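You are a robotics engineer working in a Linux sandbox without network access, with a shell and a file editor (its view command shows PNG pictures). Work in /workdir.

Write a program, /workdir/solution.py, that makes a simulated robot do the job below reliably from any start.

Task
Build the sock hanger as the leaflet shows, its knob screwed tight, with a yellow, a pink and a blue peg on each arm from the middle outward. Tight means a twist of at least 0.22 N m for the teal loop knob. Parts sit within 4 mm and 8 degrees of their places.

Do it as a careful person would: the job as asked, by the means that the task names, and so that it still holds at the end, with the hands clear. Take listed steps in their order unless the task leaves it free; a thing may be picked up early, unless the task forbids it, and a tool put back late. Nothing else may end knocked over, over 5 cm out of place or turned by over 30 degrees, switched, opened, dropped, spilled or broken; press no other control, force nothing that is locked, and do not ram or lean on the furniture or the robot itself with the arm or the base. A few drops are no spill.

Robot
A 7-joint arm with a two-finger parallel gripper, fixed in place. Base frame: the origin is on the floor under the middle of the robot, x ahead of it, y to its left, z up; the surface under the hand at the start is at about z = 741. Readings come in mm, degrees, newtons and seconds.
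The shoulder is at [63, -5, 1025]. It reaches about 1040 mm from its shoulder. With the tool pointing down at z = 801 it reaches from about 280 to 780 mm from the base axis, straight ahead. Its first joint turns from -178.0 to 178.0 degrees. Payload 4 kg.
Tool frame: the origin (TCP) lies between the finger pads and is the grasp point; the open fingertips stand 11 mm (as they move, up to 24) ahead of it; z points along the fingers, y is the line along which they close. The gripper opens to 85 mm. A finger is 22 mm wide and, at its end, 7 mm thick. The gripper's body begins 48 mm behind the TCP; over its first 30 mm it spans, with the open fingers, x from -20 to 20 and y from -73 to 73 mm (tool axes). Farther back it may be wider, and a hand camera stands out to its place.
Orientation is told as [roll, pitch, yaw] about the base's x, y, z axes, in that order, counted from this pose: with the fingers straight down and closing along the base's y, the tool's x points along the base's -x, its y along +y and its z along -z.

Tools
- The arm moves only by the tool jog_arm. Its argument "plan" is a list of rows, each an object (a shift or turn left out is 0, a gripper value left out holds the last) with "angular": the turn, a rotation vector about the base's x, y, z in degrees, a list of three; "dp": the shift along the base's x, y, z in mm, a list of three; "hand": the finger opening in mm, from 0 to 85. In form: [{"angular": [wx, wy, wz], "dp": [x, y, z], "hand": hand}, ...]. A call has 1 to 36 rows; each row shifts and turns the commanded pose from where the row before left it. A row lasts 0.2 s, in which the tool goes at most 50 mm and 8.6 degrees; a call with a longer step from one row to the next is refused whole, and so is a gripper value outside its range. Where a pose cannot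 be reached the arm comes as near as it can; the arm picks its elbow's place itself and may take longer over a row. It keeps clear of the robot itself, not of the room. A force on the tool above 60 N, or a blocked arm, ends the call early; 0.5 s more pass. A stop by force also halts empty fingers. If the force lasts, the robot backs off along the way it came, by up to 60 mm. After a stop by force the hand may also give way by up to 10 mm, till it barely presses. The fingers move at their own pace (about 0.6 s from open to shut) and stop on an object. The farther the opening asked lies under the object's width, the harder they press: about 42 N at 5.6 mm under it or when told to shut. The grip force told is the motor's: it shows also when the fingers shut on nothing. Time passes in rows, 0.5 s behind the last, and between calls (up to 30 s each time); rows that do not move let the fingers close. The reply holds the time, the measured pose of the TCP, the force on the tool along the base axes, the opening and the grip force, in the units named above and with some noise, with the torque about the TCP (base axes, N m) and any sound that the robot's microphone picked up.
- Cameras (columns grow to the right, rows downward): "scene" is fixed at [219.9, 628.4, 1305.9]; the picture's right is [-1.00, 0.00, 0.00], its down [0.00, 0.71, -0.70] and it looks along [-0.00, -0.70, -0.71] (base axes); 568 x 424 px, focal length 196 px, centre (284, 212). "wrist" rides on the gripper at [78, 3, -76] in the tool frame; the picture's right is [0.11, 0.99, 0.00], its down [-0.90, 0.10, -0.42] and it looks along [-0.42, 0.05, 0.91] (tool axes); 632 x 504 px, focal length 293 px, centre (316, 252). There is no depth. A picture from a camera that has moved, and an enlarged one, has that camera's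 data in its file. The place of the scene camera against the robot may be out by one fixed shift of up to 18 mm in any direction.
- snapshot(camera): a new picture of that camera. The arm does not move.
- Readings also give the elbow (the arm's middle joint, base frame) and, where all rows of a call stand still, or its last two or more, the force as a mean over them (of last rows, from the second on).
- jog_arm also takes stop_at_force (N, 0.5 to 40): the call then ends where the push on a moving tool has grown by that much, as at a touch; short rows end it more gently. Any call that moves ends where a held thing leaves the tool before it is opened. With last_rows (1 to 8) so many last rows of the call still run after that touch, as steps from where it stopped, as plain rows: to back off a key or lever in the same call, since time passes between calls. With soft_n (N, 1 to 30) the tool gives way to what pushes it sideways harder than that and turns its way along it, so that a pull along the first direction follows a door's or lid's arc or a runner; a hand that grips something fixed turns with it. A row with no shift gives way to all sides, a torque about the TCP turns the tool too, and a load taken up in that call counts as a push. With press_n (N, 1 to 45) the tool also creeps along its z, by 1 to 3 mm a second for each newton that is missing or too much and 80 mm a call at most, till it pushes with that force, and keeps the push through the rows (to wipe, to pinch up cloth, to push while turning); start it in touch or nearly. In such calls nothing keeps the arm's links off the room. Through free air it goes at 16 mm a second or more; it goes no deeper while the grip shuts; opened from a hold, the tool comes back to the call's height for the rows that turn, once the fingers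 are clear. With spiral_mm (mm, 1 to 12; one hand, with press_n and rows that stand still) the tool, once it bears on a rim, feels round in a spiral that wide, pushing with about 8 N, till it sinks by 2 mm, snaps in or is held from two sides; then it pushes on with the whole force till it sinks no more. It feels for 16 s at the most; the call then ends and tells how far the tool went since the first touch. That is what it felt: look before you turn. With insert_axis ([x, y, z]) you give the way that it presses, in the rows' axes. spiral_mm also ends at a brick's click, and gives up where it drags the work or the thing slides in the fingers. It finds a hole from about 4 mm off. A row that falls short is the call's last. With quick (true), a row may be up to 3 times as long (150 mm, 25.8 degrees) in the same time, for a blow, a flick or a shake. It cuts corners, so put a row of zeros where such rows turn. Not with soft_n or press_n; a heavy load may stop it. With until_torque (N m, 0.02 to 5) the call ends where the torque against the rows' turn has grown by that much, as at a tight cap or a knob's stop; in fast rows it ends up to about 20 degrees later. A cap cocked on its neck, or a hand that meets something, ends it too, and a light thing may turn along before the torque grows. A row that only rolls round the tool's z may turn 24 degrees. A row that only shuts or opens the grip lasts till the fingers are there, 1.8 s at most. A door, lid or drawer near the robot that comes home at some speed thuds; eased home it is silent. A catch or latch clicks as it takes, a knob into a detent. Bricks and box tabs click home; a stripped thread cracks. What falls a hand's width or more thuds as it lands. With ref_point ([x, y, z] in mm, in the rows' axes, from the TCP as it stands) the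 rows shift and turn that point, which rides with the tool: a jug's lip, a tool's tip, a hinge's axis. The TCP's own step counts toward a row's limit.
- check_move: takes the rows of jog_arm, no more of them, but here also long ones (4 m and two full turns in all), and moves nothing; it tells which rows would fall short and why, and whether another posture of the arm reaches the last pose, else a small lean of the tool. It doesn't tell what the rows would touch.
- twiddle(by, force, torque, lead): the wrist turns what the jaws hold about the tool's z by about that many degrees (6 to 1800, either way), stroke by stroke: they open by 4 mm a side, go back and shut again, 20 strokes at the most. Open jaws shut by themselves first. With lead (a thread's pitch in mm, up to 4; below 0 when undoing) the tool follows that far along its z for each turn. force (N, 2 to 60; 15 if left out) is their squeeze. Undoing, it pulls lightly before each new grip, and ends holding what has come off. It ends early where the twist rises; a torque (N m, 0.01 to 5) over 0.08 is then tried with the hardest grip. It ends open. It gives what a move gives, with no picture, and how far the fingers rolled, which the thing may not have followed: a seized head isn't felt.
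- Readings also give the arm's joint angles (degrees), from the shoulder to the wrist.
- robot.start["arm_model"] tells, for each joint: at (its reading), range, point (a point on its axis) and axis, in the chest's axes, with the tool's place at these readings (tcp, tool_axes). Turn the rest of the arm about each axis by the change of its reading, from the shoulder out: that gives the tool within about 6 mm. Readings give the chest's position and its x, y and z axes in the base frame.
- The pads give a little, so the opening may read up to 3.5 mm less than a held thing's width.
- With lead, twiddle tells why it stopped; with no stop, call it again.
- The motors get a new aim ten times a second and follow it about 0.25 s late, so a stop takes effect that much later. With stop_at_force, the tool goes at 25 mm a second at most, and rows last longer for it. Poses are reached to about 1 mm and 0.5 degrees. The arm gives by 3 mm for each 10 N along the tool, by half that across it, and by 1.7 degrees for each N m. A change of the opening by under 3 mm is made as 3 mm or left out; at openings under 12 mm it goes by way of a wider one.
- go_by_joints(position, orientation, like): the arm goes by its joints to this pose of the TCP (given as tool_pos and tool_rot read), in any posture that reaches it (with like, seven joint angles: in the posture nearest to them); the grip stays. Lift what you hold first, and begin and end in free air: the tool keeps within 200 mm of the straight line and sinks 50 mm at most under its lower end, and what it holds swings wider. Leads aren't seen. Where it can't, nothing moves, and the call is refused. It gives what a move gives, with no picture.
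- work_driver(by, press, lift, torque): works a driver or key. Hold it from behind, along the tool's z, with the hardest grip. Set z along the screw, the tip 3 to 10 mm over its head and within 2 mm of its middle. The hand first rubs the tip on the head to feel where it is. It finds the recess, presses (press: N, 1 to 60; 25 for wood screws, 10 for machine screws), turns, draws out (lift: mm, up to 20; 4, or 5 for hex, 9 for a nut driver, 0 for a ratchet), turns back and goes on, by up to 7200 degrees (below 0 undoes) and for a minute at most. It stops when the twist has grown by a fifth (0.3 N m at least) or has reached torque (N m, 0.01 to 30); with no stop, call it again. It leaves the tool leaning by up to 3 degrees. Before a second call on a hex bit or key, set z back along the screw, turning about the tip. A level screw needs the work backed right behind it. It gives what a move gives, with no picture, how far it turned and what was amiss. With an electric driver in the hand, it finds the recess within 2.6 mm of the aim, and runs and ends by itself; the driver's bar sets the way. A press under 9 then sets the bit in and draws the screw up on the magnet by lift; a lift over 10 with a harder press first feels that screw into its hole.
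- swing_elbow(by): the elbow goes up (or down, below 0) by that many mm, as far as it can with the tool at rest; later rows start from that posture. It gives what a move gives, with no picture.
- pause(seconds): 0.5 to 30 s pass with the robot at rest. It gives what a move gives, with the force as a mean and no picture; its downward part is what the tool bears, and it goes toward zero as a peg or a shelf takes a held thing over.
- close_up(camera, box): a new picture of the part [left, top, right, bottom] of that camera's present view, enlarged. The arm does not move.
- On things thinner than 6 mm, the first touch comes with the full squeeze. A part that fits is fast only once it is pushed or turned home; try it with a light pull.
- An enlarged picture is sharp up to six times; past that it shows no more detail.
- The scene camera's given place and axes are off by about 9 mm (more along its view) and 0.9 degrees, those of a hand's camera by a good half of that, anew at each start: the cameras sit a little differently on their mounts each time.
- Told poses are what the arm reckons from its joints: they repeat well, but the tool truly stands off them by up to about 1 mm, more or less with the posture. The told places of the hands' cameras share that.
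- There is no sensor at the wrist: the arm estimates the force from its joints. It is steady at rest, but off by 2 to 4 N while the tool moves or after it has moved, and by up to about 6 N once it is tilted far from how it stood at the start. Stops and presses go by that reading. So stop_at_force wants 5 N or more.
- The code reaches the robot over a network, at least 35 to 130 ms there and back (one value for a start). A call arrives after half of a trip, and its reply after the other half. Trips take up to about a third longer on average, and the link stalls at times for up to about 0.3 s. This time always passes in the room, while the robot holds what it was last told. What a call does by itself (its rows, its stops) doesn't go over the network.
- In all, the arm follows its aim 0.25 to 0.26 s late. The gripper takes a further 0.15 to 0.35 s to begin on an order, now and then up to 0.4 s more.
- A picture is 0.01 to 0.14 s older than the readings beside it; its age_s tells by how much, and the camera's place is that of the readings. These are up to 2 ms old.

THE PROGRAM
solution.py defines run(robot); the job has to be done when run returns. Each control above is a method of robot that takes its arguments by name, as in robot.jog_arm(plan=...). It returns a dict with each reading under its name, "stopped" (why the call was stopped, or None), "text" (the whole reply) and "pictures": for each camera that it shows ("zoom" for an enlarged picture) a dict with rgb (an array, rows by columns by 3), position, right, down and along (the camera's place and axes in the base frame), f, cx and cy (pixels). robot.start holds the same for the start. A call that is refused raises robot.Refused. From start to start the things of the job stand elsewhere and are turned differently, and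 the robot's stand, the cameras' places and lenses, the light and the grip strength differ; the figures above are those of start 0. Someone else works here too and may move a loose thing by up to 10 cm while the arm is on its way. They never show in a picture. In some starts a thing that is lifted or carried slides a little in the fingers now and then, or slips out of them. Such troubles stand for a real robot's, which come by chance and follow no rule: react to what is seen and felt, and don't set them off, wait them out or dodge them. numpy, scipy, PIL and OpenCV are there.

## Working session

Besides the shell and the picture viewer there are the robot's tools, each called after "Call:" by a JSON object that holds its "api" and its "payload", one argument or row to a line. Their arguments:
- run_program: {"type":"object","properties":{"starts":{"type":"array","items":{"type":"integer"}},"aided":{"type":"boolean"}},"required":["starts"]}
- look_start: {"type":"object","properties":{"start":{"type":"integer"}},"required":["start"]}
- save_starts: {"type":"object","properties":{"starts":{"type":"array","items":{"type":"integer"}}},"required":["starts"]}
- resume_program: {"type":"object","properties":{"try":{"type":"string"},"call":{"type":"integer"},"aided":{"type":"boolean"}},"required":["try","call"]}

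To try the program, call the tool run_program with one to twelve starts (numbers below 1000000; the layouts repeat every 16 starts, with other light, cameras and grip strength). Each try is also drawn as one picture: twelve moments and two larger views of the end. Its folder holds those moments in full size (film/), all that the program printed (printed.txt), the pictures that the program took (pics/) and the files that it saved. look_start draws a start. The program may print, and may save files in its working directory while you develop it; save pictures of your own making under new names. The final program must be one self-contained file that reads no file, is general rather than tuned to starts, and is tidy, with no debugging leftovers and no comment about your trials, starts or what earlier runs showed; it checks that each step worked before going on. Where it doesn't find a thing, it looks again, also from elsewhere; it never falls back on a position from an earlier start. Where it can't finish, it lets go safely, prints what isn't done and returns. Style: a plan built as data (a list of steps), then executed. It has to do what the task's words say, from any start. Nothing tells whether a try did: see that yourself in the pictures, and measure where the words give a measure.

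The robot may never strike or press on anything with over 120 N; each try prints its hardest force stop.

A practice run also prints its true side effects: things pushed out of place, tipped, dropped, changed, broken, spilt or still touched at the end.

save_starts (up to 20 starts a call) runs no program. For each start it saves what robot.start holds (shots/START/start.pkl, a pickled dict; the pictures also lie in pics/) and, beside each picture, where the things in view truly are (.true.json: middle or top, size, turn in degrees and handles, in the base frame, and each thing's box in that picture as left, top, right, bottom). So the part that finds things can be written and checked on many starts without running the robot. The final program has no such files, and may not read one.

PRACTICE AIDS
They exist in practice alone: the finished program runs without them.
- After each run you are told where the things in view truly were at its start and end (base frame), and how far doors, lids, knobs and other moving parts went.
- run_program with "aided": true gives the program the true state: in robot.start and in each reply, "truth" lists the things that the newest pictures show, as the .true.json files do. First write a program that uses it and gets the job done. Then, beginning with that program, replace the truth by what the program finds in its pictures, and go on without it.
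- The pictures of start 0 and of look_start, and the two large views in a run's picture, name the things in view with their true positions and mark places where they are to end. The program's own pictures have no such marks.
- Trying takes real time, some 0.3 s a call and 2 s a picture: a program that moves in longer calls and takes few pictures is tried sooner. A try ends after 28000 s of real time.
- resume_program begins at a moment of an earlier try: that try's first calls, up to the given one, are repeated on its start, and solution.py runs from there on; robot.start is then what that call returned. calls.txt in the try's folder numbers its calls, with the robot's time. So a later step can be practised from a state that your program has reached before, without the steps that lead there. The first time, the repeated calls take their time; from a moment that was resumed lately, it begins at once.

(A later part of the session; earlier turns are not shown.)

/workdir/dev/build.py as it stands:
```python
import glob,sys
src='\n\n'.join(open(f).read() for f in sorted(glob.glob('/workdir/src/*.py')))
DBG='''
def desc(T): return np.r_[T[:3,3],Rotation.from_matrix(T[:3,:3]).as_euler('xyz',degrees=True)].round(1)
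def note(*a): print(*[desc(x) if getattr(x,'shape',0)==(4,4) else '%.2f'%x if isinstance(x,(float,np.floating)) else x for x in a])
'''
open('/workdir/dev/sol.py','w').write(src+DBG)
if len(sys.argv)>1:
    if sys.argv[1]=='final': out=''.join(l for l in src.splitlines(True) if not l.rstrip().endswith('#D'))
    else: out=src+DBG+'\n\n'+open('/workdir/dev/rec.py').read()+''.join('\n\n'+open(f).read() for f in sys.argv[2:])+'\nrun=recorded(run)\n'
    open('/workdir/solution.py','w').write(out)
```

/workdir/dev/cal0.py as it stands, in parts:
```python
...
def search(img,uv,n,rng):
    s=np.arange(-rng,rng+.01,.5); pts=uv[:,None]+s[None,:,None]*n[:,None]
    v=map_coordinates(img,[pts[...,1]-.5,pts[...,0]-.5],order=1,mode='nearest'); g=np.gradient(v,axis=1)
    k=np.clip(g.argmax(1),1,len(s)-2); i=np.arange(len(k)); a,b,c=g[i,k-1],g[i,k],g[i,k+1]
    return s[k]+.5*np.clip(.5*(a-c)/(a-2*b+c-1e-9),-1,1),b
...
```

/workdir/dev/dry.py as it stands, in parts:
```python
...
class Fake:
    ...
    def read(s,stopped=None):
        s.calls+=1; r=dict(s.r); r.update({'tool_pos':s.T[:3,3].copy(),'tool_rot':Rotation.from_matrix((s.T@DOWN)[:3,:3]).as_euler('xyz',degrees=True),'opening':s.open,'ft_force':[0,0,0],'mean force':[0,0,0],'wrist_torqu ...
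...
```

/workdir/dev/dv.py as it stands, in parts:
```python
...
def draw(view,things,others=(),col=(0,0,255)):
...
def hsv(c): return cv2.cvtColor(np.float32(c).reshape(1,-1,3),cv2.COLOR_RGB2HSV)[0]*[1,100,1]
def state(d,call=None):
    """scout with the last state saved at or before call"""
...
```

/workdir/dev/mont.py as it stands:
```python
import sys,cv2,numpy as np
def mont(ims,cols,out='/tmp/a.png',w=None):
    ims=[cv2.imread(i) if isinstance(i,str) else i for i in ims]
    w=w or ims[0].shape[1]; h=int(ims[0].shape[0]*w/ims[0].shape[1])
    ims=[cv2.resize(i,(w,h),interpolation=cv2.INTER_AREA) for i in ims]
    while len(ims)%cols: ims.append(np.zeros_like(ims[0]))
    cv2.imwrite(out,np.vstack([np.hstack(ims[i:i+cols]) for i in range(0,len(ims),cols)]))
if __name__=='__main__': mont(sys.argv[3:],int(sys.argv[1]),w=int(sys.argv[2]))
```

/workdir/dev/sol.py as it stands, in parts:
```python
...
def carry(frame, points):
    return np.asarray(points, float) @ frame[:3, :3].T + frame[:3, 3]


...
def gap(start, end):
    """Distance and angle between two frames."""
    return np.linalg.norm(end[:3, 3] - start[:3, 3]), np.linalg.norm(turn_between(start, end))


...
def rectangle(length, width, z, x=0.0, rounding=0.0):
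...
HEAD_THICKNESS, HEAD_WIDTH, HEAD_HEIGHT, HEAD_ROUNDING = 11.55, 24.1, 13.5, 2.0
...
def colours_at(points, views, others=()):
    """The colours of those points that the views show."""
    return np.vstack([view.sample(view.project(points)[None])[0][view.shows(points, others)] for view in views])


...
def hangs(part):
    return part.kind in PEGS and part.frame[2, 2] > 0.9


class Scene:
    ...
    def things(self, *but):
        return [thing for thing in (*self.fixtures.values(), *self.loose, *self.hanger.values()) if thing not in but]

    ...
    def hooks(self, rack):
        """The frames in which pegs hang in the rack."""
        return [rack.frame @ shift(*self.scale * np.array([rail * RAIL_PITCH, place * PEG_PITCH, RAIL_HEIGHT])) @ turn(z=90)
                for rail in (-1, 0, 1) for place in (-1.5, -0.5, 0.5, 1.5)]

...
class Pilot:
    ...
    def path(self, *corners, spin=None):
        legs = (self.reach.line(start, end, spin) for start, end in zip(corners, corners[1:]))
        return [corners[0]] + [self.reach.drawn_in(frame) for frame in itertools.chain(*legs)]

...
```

```bash
cd /workdir && cat dev/dv.py; cat dev/t61.py; grep -n "def save_state" -A22 dev/*.py | grep -v "^dev/sol" | head -70; grep -h " rack " runs/024_start34/out.txt runs/024_start38/out.txt runs/026_start47/out.txt runs/026_start54/out.txt | grep -v track
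```

```text
import sys,pickle,glob,json,os
sys.path.insert(0,'/workdir/dev')
os.system('python3 /workdir/dev/build.py')
import sol
from sol import *
from mont import mont
np.set_printoptions(linewidth=200,suppress=True,precision=2)
def draw(view,things,others=(),col=(0,0,255)):
    im=np.clip(view.rgb[:,:,::-1],0,255).astype(np.uint8).copy()
    for t in things:
        eye=carry(inverse(t.frame),view.eye); per=view.focus/np.linalg.norm(eye-t.shape.middle)
        p,a,o=contour(t.shape,eye,max(.5,5/per)); P=carry(t.frame,p); k=view.shows(P,others)
        for u,kk in zip(view.project(P),k):
            if abs(u).max()<3000: cv2.circle(im,(int(u[0]*16),int(u[1]*16)),14,col if kk else (255,128,0),-1,cv2.LINE_AA,4)
        u=view.project(t.middle)
        if abs(u).max()<3000: cv2.putText(im,'%.2f'%t.quality,(int(u[0]),int(u[1])),0,.5,(255,255,255),1)
    return im
def desc(T): return np.r_[T[:3,3],Rotation.from_matrix(T[:3,:3]).as_euler('xyz',degrees=True)].round(2)
def toolof(r): return pose(Rotation.from_euler('xyz',r['tool_rot'],degrees=True).as_matrix()@np.diag([-1.,1,-1]),r['tool_pos'])
from scipy.spatial import cKDTree
def fit_dims(names,cases,rounds=4,reach=1.0,verbose=True):
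    """cases: (make(), frame, views)"""
    x0=np.array([getattr(sol,n) for n in names],float); x=x0.copy(); frames=[c[1] for c in cases]
    def setp(x):
        for n,v in zip(names,x): setattr(sol,n,float(v))
    for it in range(rounds):
        setp(x); H=np.eye(len(x))/4; g=(x-x0)/4; allr=[]
        for ci,(make,_,views) in enumerate(cases):
            t=fit(Thing('x',make(),frames[ci]),views,reach=1.5); frames[ci]=t.frame
            obs=[]
            for v in views:
                e=find_edges(t,v,reach if it<rounds-1 else reach/2); C=carry(inverse(v.frame)@t.frame,e.points); C=C-e.planes*(C*e.planes).sum(1)[:,None]; k=e.weights>.5; obs.append(C[k]/C[k,2:])
            def res(shape,m):
                out=[]
                for k,(v,o) in enumerate(zip(views,obs)):
                    F=shift(*(m[3+3*k:6+3*k] if k else (0,0,0)))@t.frame@nudge(m); M=inverse(v.frame)@F
                    p,a,_=contour(shape,inverse(M)[:3,3],.25); C=carry(M,p); A=a@M[:3,:3].T
                    j=cKDTree(C[:,:2]/C[:,2:]).query(o[:,:2])[1]; out.append(((o*C[j,2:]-C[j])*A[j]).sum(1))
                return np.concatenate(out)
            n=3+3*len(views); sh=make(); r=res(sh,np.zeros(n)); allr.append(r)
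            Jp=np.array([(res(sh,.02*np.eye(n)[i])-r)/.02 for i in range(n)]).T; Jx=[]
            for i in range(len(x)):
                setp(x+.02*np.eye(len(x))[i]); Jx.append((res(make(),np.zeros(n))-r)/.02)
            setp(x); Jx=np.array(Jx).T
            tol=[.5,.3,.15,.1,.1,.1,.1][it]
            w=(1/(1+(r/tol)**2)**2/.2**2)*(abs(Jx).max(1)<3)*(abs(Jp).max(1)<4)
            Hp=Jp.T@(Jp*w[:,None])+np.diag(np.r_[np.full(6,.01),np.full(n-6,1/.09)]); B=Jx.T@(Jp*w[:,None])
            H+=Jx.T@(Jx*w[:,None])-B@np.linalg.solve(Hp,B.T); g+=Jx.T@(r*w)-B@np.linalg.solve(Hp,Jp.T@(r*w))
        x=x-np.linalg.solve(H,g)
    setp(x); sd=np.sqrt(np.diag(np.linalg.inv(H)))
    print(', '.join('%s=%.2f(%.2f)'%a for a in zip(names,x,sd)),'| med',np.median(abs(np.concatenate(allr))).round(3))
    return [fit(Thing('x',c[0](),f),c[2],reach=1) for c,f in zip(cases,frames)]
class Log:
    def __init__(s,d):
        if isinstance(d,int): d=glob.glob('/workdir/runs/%03d_*'%d)[0]
        s.d=d; s.L=pickle.load(open(d+'/log.pkl','rb')); s.files={}
        fs=sorted(glob.glob(d+'/pics/*.png'),key=lambda f:int(os.path.basename(f).split('_')[0]))
        fs=[f for f in fs if not os.path.basename(f).startswith('000_')]
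        s.pics=[i for i,(n,kw,r) in enumerate(s.L) if i and r['pictures']]
        s.files=dict(zip(s.pics,fs[-len(s.pics):] if len(fs)-len(s.pics) in (1,2) else fs))
    def pic(s,i):
        p=dict(list(s.L[i][2]['pictures'].values())[0]); p['rgb']=cv2.imread(s.files[i])[:,:,::-1].copy(); return p
    def reading(s,i):
        while 'tool_pos' not in s.L[i][2]: i-=1
        return s.L[i][2]
    def view(s,i,fix=np.eye(4),bal=(1,1,1)):
        v=View(s.pic(i),fix,bal); r=s.reading(i); v.tool=toolof(r); v.blockers=[Thing('fingers',finger_shape(round(r['opening'])),v.tool)]; return v
def surveys():
    cal=pickle.load(open('/workdir/dev/cal.pkl','rb'))
    for d,(fix,hub,scale) in cal.items():
        L=Log(d); vs=[L.view(i,fix) for i in L.pics[7:13]]
        w=colours_at(carry(hub,scale*np.vstack([circle(35,1.5),circle(35,-146),circle(55,-146)])),vs+[L.view(i,fix) for i in L.pics[1:4]],[Thing('s',stand_shape(scale),hub)]); L.nw=(w.max(1)<248).sum(); w=np.median(w[w.max(1)<248],0); bal=w.mean()/w
        L.V=[L.view(i,fix,bal) for i in L.pics[:15]]; L.hub=hub; L.scale=scale; L.table=hub[2,3]-HUB_HEIGHT*scale; L.T=L.L[0][2]['truth']; L.n=int(d.split('start')[1]); L.white=w
        yield L
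class End(BaseException): pass
class Replay:
    class Refused(Exception): pass
    def __init__(s,d,stop=None): s.log=Log(d); s.i=0; s.start=s.log.L[0][2]; s.stop=stop or len(s.log.L)-1
    def __getattr__(s,name):
        def call(**kw):
            s.i+=1
            if s.i>s.stop or s.log.L[s.i][0]!=name: raise End(s.i)
            r=dict(s.log.L[s.i][2])
            if 'refused' in r: raise s.Refused(r['refused'])
            if r['pictures']: r['pictures']={list(r['pictures'])[0]:s.log.pic(s.i)}
            return r
        return call
def hsv(c): return cv2.cvtColor(np.float32(c).reshape(1,-1,3),cv2.COLOR_RGB2HSV)[0]*[1,100,1]
def state(d,call=None):
    """scout with the last state saved at or before call"""
    d=d if '/' in d else '/workdir/runs/'+d
    ns=sorted(int(os.path.basename(f)[5:-4]) for f in glob.glob(d+'/state[0-9]*.pkl')); n=max(k for k in ns if call is None or k<=call)
    R=Replay(d); R.i=0
    while R.log.L[R.i+1][0]!='snapshot': R.i+=1
    arm=Arm(R); sc=Scene(); L=R.log; arm.reading=L.reading(call or n)
    arm.fix,arm.balance,s,sc.table,(fx,lo,bu),held=pickle.load(open(d+'/state%d.pkl'%n,'rb')); sc.scale=s; sc.kinds=kinds_of(s)
    def mk(k,f): return Thing(k,stand_shape(s) if k=='stand' else foot_shape(s) if k=='foot' else post_shape(s) if k=='post' else leaflet_shape() if k=='leaflet' else sc.kinds[k].shape,f)
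    sc.fixtures={n:mk(k,f) for n,k,f in fx}; sc.loose=[mk(k,f) for n,k,f in lo]; sc.hanger={n:mk(k,f) for n,k,f in bu}; arm.held=held and mk(*held)
    sc.fixtures['post']=mk('post',sc.fixtures['tray'].frame)
    S=Scout(Pilot(arm,sc)); S.L=L; S.v=lambda i:L.view(i,arm.fix,arm.balance); return S
def zoomed(view,things,others=(),reach=None,size=560,margin=12):
    """crop round things, with model contour and found edges"""
    p=view.project(np.vstack([t.points for t in things])); p=np.clip(p,0,view.size); a=p.min(0)-margin; n=(np.ptp(p,axis=0)+2*margin).max(); k=size/n
    im=cv2.warpAffine(np.clip(view.rgb[:,:,::-1],0,255).astype(np.uint8),np.float32([[k,0,-a[0]*k],[0,k,-a[1]*k]]),(size,size),flags=cv2.INTER_CUBIC)
    for t in things:
        e=find_edges(t,view,reach or 1,[o for o in (*others,*things) if o is not t]); P=carry(t.frame,e.points); m=e.misses(inverse(view.frame)@t.frame)
        Q=P-(e.planes@view.frame[:3,:3].T)*m[:,None]
        for u,q,w in zip((view.project(P)-a)*k,(view.project(Q)-a)*k,e.weights):
            cv2.circle(im,(int(u[0]*16),int(u[1]*16)),18,(0,0,255),-1,cv2.LINE_AA,4)
            if reach and w>.3: cv2.circle(im,(int(q[0]*16),int(q[1]*16)),18,(0,255,0) if w>.8 else (255,0,0),-1,cv2.LINE_AA,4)
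    cv2.putText(im,' '.join('%.2f'%t.quality for t in things[:4]),(5,20),0,.6,(0,255,255),2)
    return im
from dv import *
import re
D={**pickle.load(open('/tmp/c1.pkl','rb')),**pickle.load(open('/tmp/c2.pkl','rb'))}
C={'pink':343,'blue':220,'yellow':43}; rows=[]
for k,d in [x for x in D.items() if 'pink' in x[1] and x[0]>'02']:
    dd='/workdir/runs/'+k; n=int(re.search(r'\[(\d+)\] rack ',open(dd+'/out.txt').read())[1])
    ns=sorted(int(os.path.basename(f)[5:-4]) for f in glob.glob(dd+'/state[0-9]*.pkl')); s=state(dd,ns[0]); sc=s.scene
    vs=[s.v(i) for i in [i for i in s.L.pics if i<=n][-2:]]
    h=hsv(colours_at(np.vstack([carry(f,rectangle(3,12,HEAD_HEIGHT-2)) for f in sc.hooks(sc.fixtures['rack'])]),vs))
    line=k.replace('start','')+' n%d'%sum(map(hangs,sc.loose))
    for c in C:
        o=wrap(h[:,0]-C[c]); m=abs(o)<25; t=np.median(o[m])
        if c in d:
            H=np.concatenate([wrap(hsv(x[3])[:,0]-C[c]) for x in d[c]]); H=H[abs(H-t)<(22 if c!='yellow' else 15)]-t
            line+=' | %s %5.1f s%2d rel %s'%(c[0],t,np.median(h[m,1]),np.percentile(H,[2,50,90,98]).round().astype(int))
    print(line)
dev/rec.py:27:def save_state(scout,tag=''):
dev/rec.py-28-    import pickle
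dev/rec.py-29-    arm,scene,pilot=scout.arm,scout.scene,scout.pilot
dev/rec.py-30-    pickle.dump((arm.fix,arm.balance,scene.scale,scene.table,[[(k,t.kind,t.frame) for k,t in d] for d in (scene.fixtures.items(),enumerate(scene.loose),scene.hanger.items())],arm.held and (arm.held.kind,arm.held.frame)),open('state%d.pkl'%(len(REC.log)-1),'wb')); note('SAVED',tag)
dev/rec.py-31-def restore(robot,d,call):
dev/rec.py-32-    import pickle
dev/rec.py-33-    d='/workdir/runs/'+d; first=pickle.load(open(d+'/log.pkl','rb'))[0][2]
dev/rec.py-34-    r=robot.pause(seconds=.5); robot.start={**first,**r,'arm_model':first['arm_model']}; robot.log[0]=('start',{},robot.start)
dev/rec.py-35-    arm=Arm(robot); sc=Scene(); pilot=Pilot(arm,sc); scout=Scout(pilot)
dev/rec.py-36-    arm.fix,arm.balance,s,sc.table,(fx,lo,bu),held=pickle.load(open(d+'/state%d.pkl'%call,'rb')); sc.scale=s; sc.kinds=kinds_of(s)
dev/rec.py-37-    def mk(k,f): return Thing(k,stand_shape(s) if k=='stand' else foot_shape(s) if k=='foot' else post_shape(s) if k=='post' else leaflet_shape() if k=='leaflet' else sc.kinds[k].shape,f)
dev/rec.py-38-    sc.fixtures={n:mk(k,f) for n,k,f in fx}; sc.loose=[mk(k,f) for n,k,f in lo]; sc.hanger={n:mk(k,f) for n,k,f in bu}
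dev/rec.py-39-    arm.held=held and mk(*held)
dev/rec.py-40-    return scout
dev/rec.py-41-def builder(robot,d,call):
dev/rec.py-42-    scout=restore(robot,d,call); b=Builder.__new__(Builder); b.scout=scout; b.arm,b.scene,b.pilot=scout.arm,scout.scene,scout.pilot; b.handler=Handler(scout); b.planner=b.handler.planner; b.clamped='knob' in b.scene.hanger; b.left_sites=[]
dev/rec.py-43-    return b
dev/rec.py-44-def truth(*names):
dev/rec.py-45-    for t in REC.truth or ():
dev/rec.py-46-        if any(n in t['name'] for n in names): note('   TRUTH',{k:v for k,v in t.items() if k not in('box','boxes')})
[41] rack [520.7 -47.8 752.4   0.   -0.    2.7] 0.51 11
[37] rack [478.  -61.4 739.7   0.1  -0.1  24.8] 0.57 12
[37] rack [640.9 -25.2 748.6   0.   -0.1 170.1] 0.46 10
[33] rack [477.8 -61.6 739.8   0.   -0.   24.8] 0.50 12
```

```bash
cd /workdir && grep -n "likeness(" src/*.py dev/dry*.py dev/dv.py; cat dev/ed.py; sed -n 1,200p dev/dry.py | cut -c1-220
```

```text
src/20_vision.py:7:def likeness(rgb, colour, rare=False):
src/20_vision.py:157:    like = likeness(profile, thing.shape.colour)
src/20_vision.py:240:    return likeness(colours[None], thing.shape.colour).mean() if len(colours) > 3 else 0.0
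src/30_scene.py:95:                frames += [frame for _, frame in chart.spot(Shape("teal", bars), rests, likeness(chart.rgb, "teal"), 3)]
src/30_scene.py:107:            like = likeness(chart.rgb, kind.shape.colour, rare=True)
src/30_scene.py:162:                if len(colours) and likeness(colours[None], shape.colour).mean() > 0.45:
def sub(p,a,b,n=1):
    import glob
    p=glob.glob('/workdir/src/%s*'%p)[0] if isinstance(p,int) else p
    s=open(p).read(); assert a in s,(p,a); open(p,'w').write(s.replace(a,b) if n==0 else s.replace(a,b,n))
def between(p,a,b,new):
    import glob
    p=glob.glob('/workdir/src/%s*'%p)[0] if isinstance(p,int) else p
    s=open(p).read(); i=s.index(a); j=s.index(b,i) if b else len(s); open(p,'w').write(s[:i]+new+s[j:])
# dry run of the control flow and the planner; vision says what is believed
from dv import *
import time,types
class Fake:
    class Refused(Exception): pass
    def __init__(s,b,r): s.b=b; s.T=toolof(r); s.r=dict(r); s.open=85.; s.calls=0; s.worst=0; s.short=0
    def read(s,stopped=None):
        s.calls+=1; r=dict(s.r); r.update({'tool_pos':s.T[:3,3].copy(),'tool_rot':Rotation.from_matrix((s.T@DOWN)[:3,:3]).as_euler('xyz',degrees=True),'opening':s.open,'ft_force':[0,0,0],'mean force':[0,0,0],'wrist_torqu
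    def jog_arm(s,plan,**kw):
        assert 1<=len(plan)<=36
        for row in plan:
            dp,w=np.array(row.get('dp',(0,0,0))),np.array(row.get('angular',(0,0,0))); assert np.linalg.norm(dp)<=50 and np.linalg.norm(w)<=8.6
            s.T=pose(turn(*w)[:3,:3]@s.T[:3,:3],s.T[:3,3]+dp); R=s.b.arm.reach
            if np.linalg.norm(R.wrist(s.T))>R.upper+R.fore: s.short+=1
            if 'hand' in row:
                m=s.b.handler.move; s.open=row['hand']
                if row['hand']==0 and (m and gap(m.part.frame@m.grip.frame,s.T)[0]<3): s.open=m.grip.width
                elif row['hand']==0 and np.linalg.norm((s.T-s.b.scene.stand.frame)[:2,3])<15: s.open=s.b.scene.kinds[s.b.scene.hanger.get('knob',s.b.scene.stand).kind].grips[0].width
        return s.read()
    def go_by_joints(s,position,orientation,like): s.T=toolof({'tool_pos':position,'tool_rot':orientation}); return s.read()
    def twiddle(s,**kw): return s.read('twist')
def patch():
    same=lambda s,t,*a,**k:t.at(t.frame,.95)
    sol.Scene.refit=sol.Scene.locate=same; sol.Scene.righted=lambda s,p,*a:p; sol.fit=lambda t,*a,**k:t.at(t.frame,.95)
    sol.Scout.restock=lambda s,near:s.two_views(np.r_[near[:2],s.scene.table+20],170)
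    def look(arm,*a):
        v=arm.vantage(arm.frame); v.tool=arm.frame; return v
    sol.Arm.press=lambda *a:True
    sol.Arm.look=look; sol.save_state=lambda *a:0; sol.REC=types.SimpleNamespace(log=[(0,0,{})])
def load(layout,d=None,call=None):
    d=d or (glob.glob('/workdir/runs/019_start%d'%layout) or glob.glob('/workdir/runs/016_start%d'%layout))[0]
    ns=sorted(int(os.path.basename(f)[5:-4]) for f in glob.glob(d+'/state[0-9]*.pkl'))
    scout=state(d,call or ns[0]); b=Builder.__new__(Builder); b.scout=scout; b.arm,b.scene,b.pilot=scout.arm,scout.scene,scout.pilot; b.handler=Handler(scout); b.planner=b.handler.planner; b.clamped=False; b.left_sites=[
    for t in b.scene.things():
        u,_,v=np.linalg.svd(t.frame[:3,:3]); t.frame=pose(u@v,t.frame[:3,3])
    for t in b.scene.loose:
        if not hangs(t): t.frame=b.scene.rested(t)
    b.arm.robot=Fake(b,b.arm.reading); b.arm.reading=b.arm.robot.read(); return b
def play(b,steps=PLAN[1:],tag=''):
    out=[]; t0=time.time()
    def note(*a):
        if a[0]=='take': out.append('%s(%.1f,p%g,s%.1f)'%(a[1][0],a[6],a[7],b.arm.reach.strain(a[2]@a[4])))
        if a[0]=='carry hanger': out.append('CARRY%s'%desc(a[1])[[0,1,5]].round().astype(int))
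        if a[0]=='set down': out.append('DOWN%s'%desc(a[1]).round().astype(int))
    sol.note=note; sol.print=lambda *a:out.append('!'+a[0])
    try:
        for step in steps: b.perform(step)
        b.stand_clear(); res='ok'
    except Trouble as e: res='FAIL '+str(e)
    print(tag,res,'%.0fs'%(time.time()-t0),'short',b.arm.robot.short,*out,flush=True); return res
if __name__=='__main__':
    patch()
    for l in map(int,sys.argv[1:]): play(load(l),tag=l)
```

```bash
cd /workdir/dev && python3 t61.py | cut -c1-150; cat > t62.py <<'E'
from dv import *
import re
ims=[]
for k in sys.argv[1:]:
    dd='/workdir/runs/'+k; n=int(re.search(r'\[(\d+)\] rack ',open(dd+'/out.txt').read())[1])
    ns=sorted(int(os.path.basename(f)[5:-4]) for f in glob.glob(dd+'/state[0-9]*.pkl')); s=state(dd,ns[0]); sc=s.scene; rack=sc.fixtures['rack']
    vs=[s.v(i) for i in [i for i in s.L.pics if i<=n][-2:]]
    for f in sc.hooks(rack):
        c=colours_at(carry(f,rectangle(3,12,HEAD_HEIGHT-2)),vs,sc.things(*sc.loose))
        if not any(gap(p.frame,f)[0]<5 for p in sc.loose): print(k,hsv(c).round().astype(int).tolist() if len(c) else None)
    ims+=[draw(v,[rack]+[p for p in sc.loose if hangs(p)]) for v in vs]
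cv2.imwrite('/tmp/m.png',np.vstack([np.hstack([cv2.resize(i,(632,504)) for i in ims[k:k+2]]) for k in range(0,len(ims),2)]))
E
python3 t62.py 024_start34 026_start47
```

```text
021_15 n12 | p   6.8 s34 rel [-3  5 12 17] | b   1.7 s62 rel [-2  0  4  8] | y   6.9 s77 rel [-15  -1   1   1]
021_16 n12 | p  -5.2 s39 rel [ 0  5  9 12] | b   0.3 s54 rel [-5 -2  1  7] | y   1.8 s71 rel [-10  -5  -3  -2]
021_17 n12 | p   0.6 s27 rel [-1  9 15 18] | b   1.7 s52 rel [-3  0  4 10] | y   9.5 s50 rel [-14  -8  -2   0]
021_18 n12 | p  -1.5 s37 rel [-1  5 12 16] | b  -0.4 s59 rel [-3  0  3 10] | y   1.6 s71 rel [-12  -1   0   1]
021_23 n12 | p  -0.1 s38 rel [-1  5 11 16] | b  -0.3 s62 rel [-3  1  5 13] | y   4.6 s75 rel [-12  -2   0   0]
021_27 n12 | p  -7.6 s42 rel [-8  4 12 16] | b  -2.1 s66 rel [-2  1  3  7] | y   1.3 s80 rel [-11  -3   0   1]
021_3 n12 | p   0.6 s35 rel [-4  4  9 14] | b   2.2 s58 rel [-3  0  3 11] | y   3.9 s68 rel [-14  -2   1   3]
021_8 n12 | p  -0.0 s39 rel [-3  3 10 13] | b  -0.7 s67 rel [-2  1  3  9] | y   5.5 s78 rel [-9 -2  0  0]
021_9 n12 | p  -4.3 s42 rel [-1  6 12 16] | b  -0.4 s69 rel [-2  1  6 17] | y   2.9 s80 rel [-14  -2   0   1]
024_32 n12 | p  -2.4 s40 rel [-2  5  8 13] | b  -1.3 s60 rel [-2  1  3  6] | y   1.0 s70 rel [-13  -2   0   1]
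024_33 n12 | p   0.2 s36 rel [-3  6 11 16] | b   2.2 s63 rel [-2  1  3  5] | y   5.6 s69 rel [-9 -2  0  0]
024_34 n11 | p  -9.1 s37 rel [-4  2 12 19] | b  -2.0 s63 rel [-4  0  5 12] | y  -0.0 s71 rel [-14  -2   0   0]
024_35 n12 | p  -1.7 s29 rel [ 1  8 12 15] | b  -0.8 s51 rel [-4  0  4 11] | y   9.8 s54 rel [-14 -11  -9  -6]
024_36 n12 | p  -2.7 s24 rel [-1  9 15 19] | b  -2.6 s53 rel [-2  3  7 15] | y   9.4 s52 rel [-15 -12   7   8]
024_37 n12 | p -13.5 s25 rel [-5 12 20 21] | b   0.2 s60 rel [-3  0  7 13] | y  12.3 s56 rel [-15 -12  -3   8]
024_38 n11 | p  -0.7 s40 rel [-3  4 12 18] | b   1.6 s66 rel [-3  1  4 10] | y   5.8 s81 rel [-11  -2   0   1]
024_39 n12 | p  -7.8 s43 rel [-3  2  9 16] | b  -3.2 s63 rel [-4  0  3  7] | y  -0.2 s75 rel [-13  -1   0   1]
024_40 n12 | p  -1.7 s39 rel [-2  5 12 21] | b  -0.3 s65 rel [-2  1  5 11] | y   3.2 s76 rel [-13  -2   0   1]
024_41 n12 | p   0.9 s42 rel [ 0  4  9 16] | b   0.5 s60 rel [-3  2  6 13] | y  -0.7 s75 rel [-14  -5  -1   1]
024_42 n12 | p   6.0 s36 rel [-2  3 14 18] | b   1.5 s61 rel [-2  1  4 17] | y   6.2 s73 rel [-14  -2   0   0]
024_43 n12 | p  -9.1 s34 rel [-2  4 11 14] | b  -3.8 s57 rel [-3  0  3  8] | y  -2.3 s63 rel [-14  -2   1   1]
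026_44 n12 | p  -3.5 s38 rel [-1  6 15 19] | b  -0.4 s61 rel [-3  0  5  9] | y   2.1 s71 rel [-12  -1   0   1]
026_45 n12 | p  -0.7 s33 rel [-8  8 16 19] | b  -0.9 s60 rel [-2  2  5 13] | y   9.1 s67 rel [-14  -7   0   3]
026_47 n10 | p   1.0 s38 rel [-1  5 13 16] | b  -1.3 s63 rel [-2  1  5  9] | y   2.8 s71 rel [-11  -2   0   0]
026_48 n12 | p  -3.8 s37 rel [-3  4 12 15] | b   1.4 s58 rel [-3  0  3  7] | y   2.4 s66 rel [-8 -1  0  1]
026_49 n12 | p   5.9 s41 rel [-3  4  9 16] | b   1.2 s59 rel [-2  1  5 12] | y  -0.3 s82 rel [-11  -3   0   3]
026_50 n12 | p  -3.8 s35 rel [-3  3 13 20] | b   1.4 s61 rel [-4  1  5 12] | y   1.7 s67 rel [-12  -2   0   1]
026_51 n12 | p   6.8 s38 rel [-3  3  9 16] | b   2.2 s60 rel [-4  0  4 13] | y   5.5 s76 rel [-11  -3  -1   0]
026_52 n12 | p  10.4 s34 rel [-1  7 13 15] | y  10.3 s67 rel [-15  -7  -1   0]
026_53 n12 | p   6.3 s36 rel [-2  6 13 17] | b   2.7 s55 rel [-3  1  5 13] | y   5.7 s67 rel [-13  -5  -1   3]
026_54 n11 | p  -8.0 s39 rel [-2  4 11 18] | b   0.6 s64 rel [-3  0  3  7] | y   1.8 s73 rel [-14  -1   1   3]
026_55 n12 | p   2.9 s37 rel [-6  1 10 12] | b   1.7 s57 rel [-4 -1  2  6] | y   5.1 s75 rel [-14  -1   0   1]
024_start34 [[43, 51, 212], [43, 50, 211], [42, 56, 209], [43, 55, 209], [41, 53, 169], [40, 55, 164], [41, 60, 161], [41, 54, 162]]
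026_start47 None
026_start47 None
```

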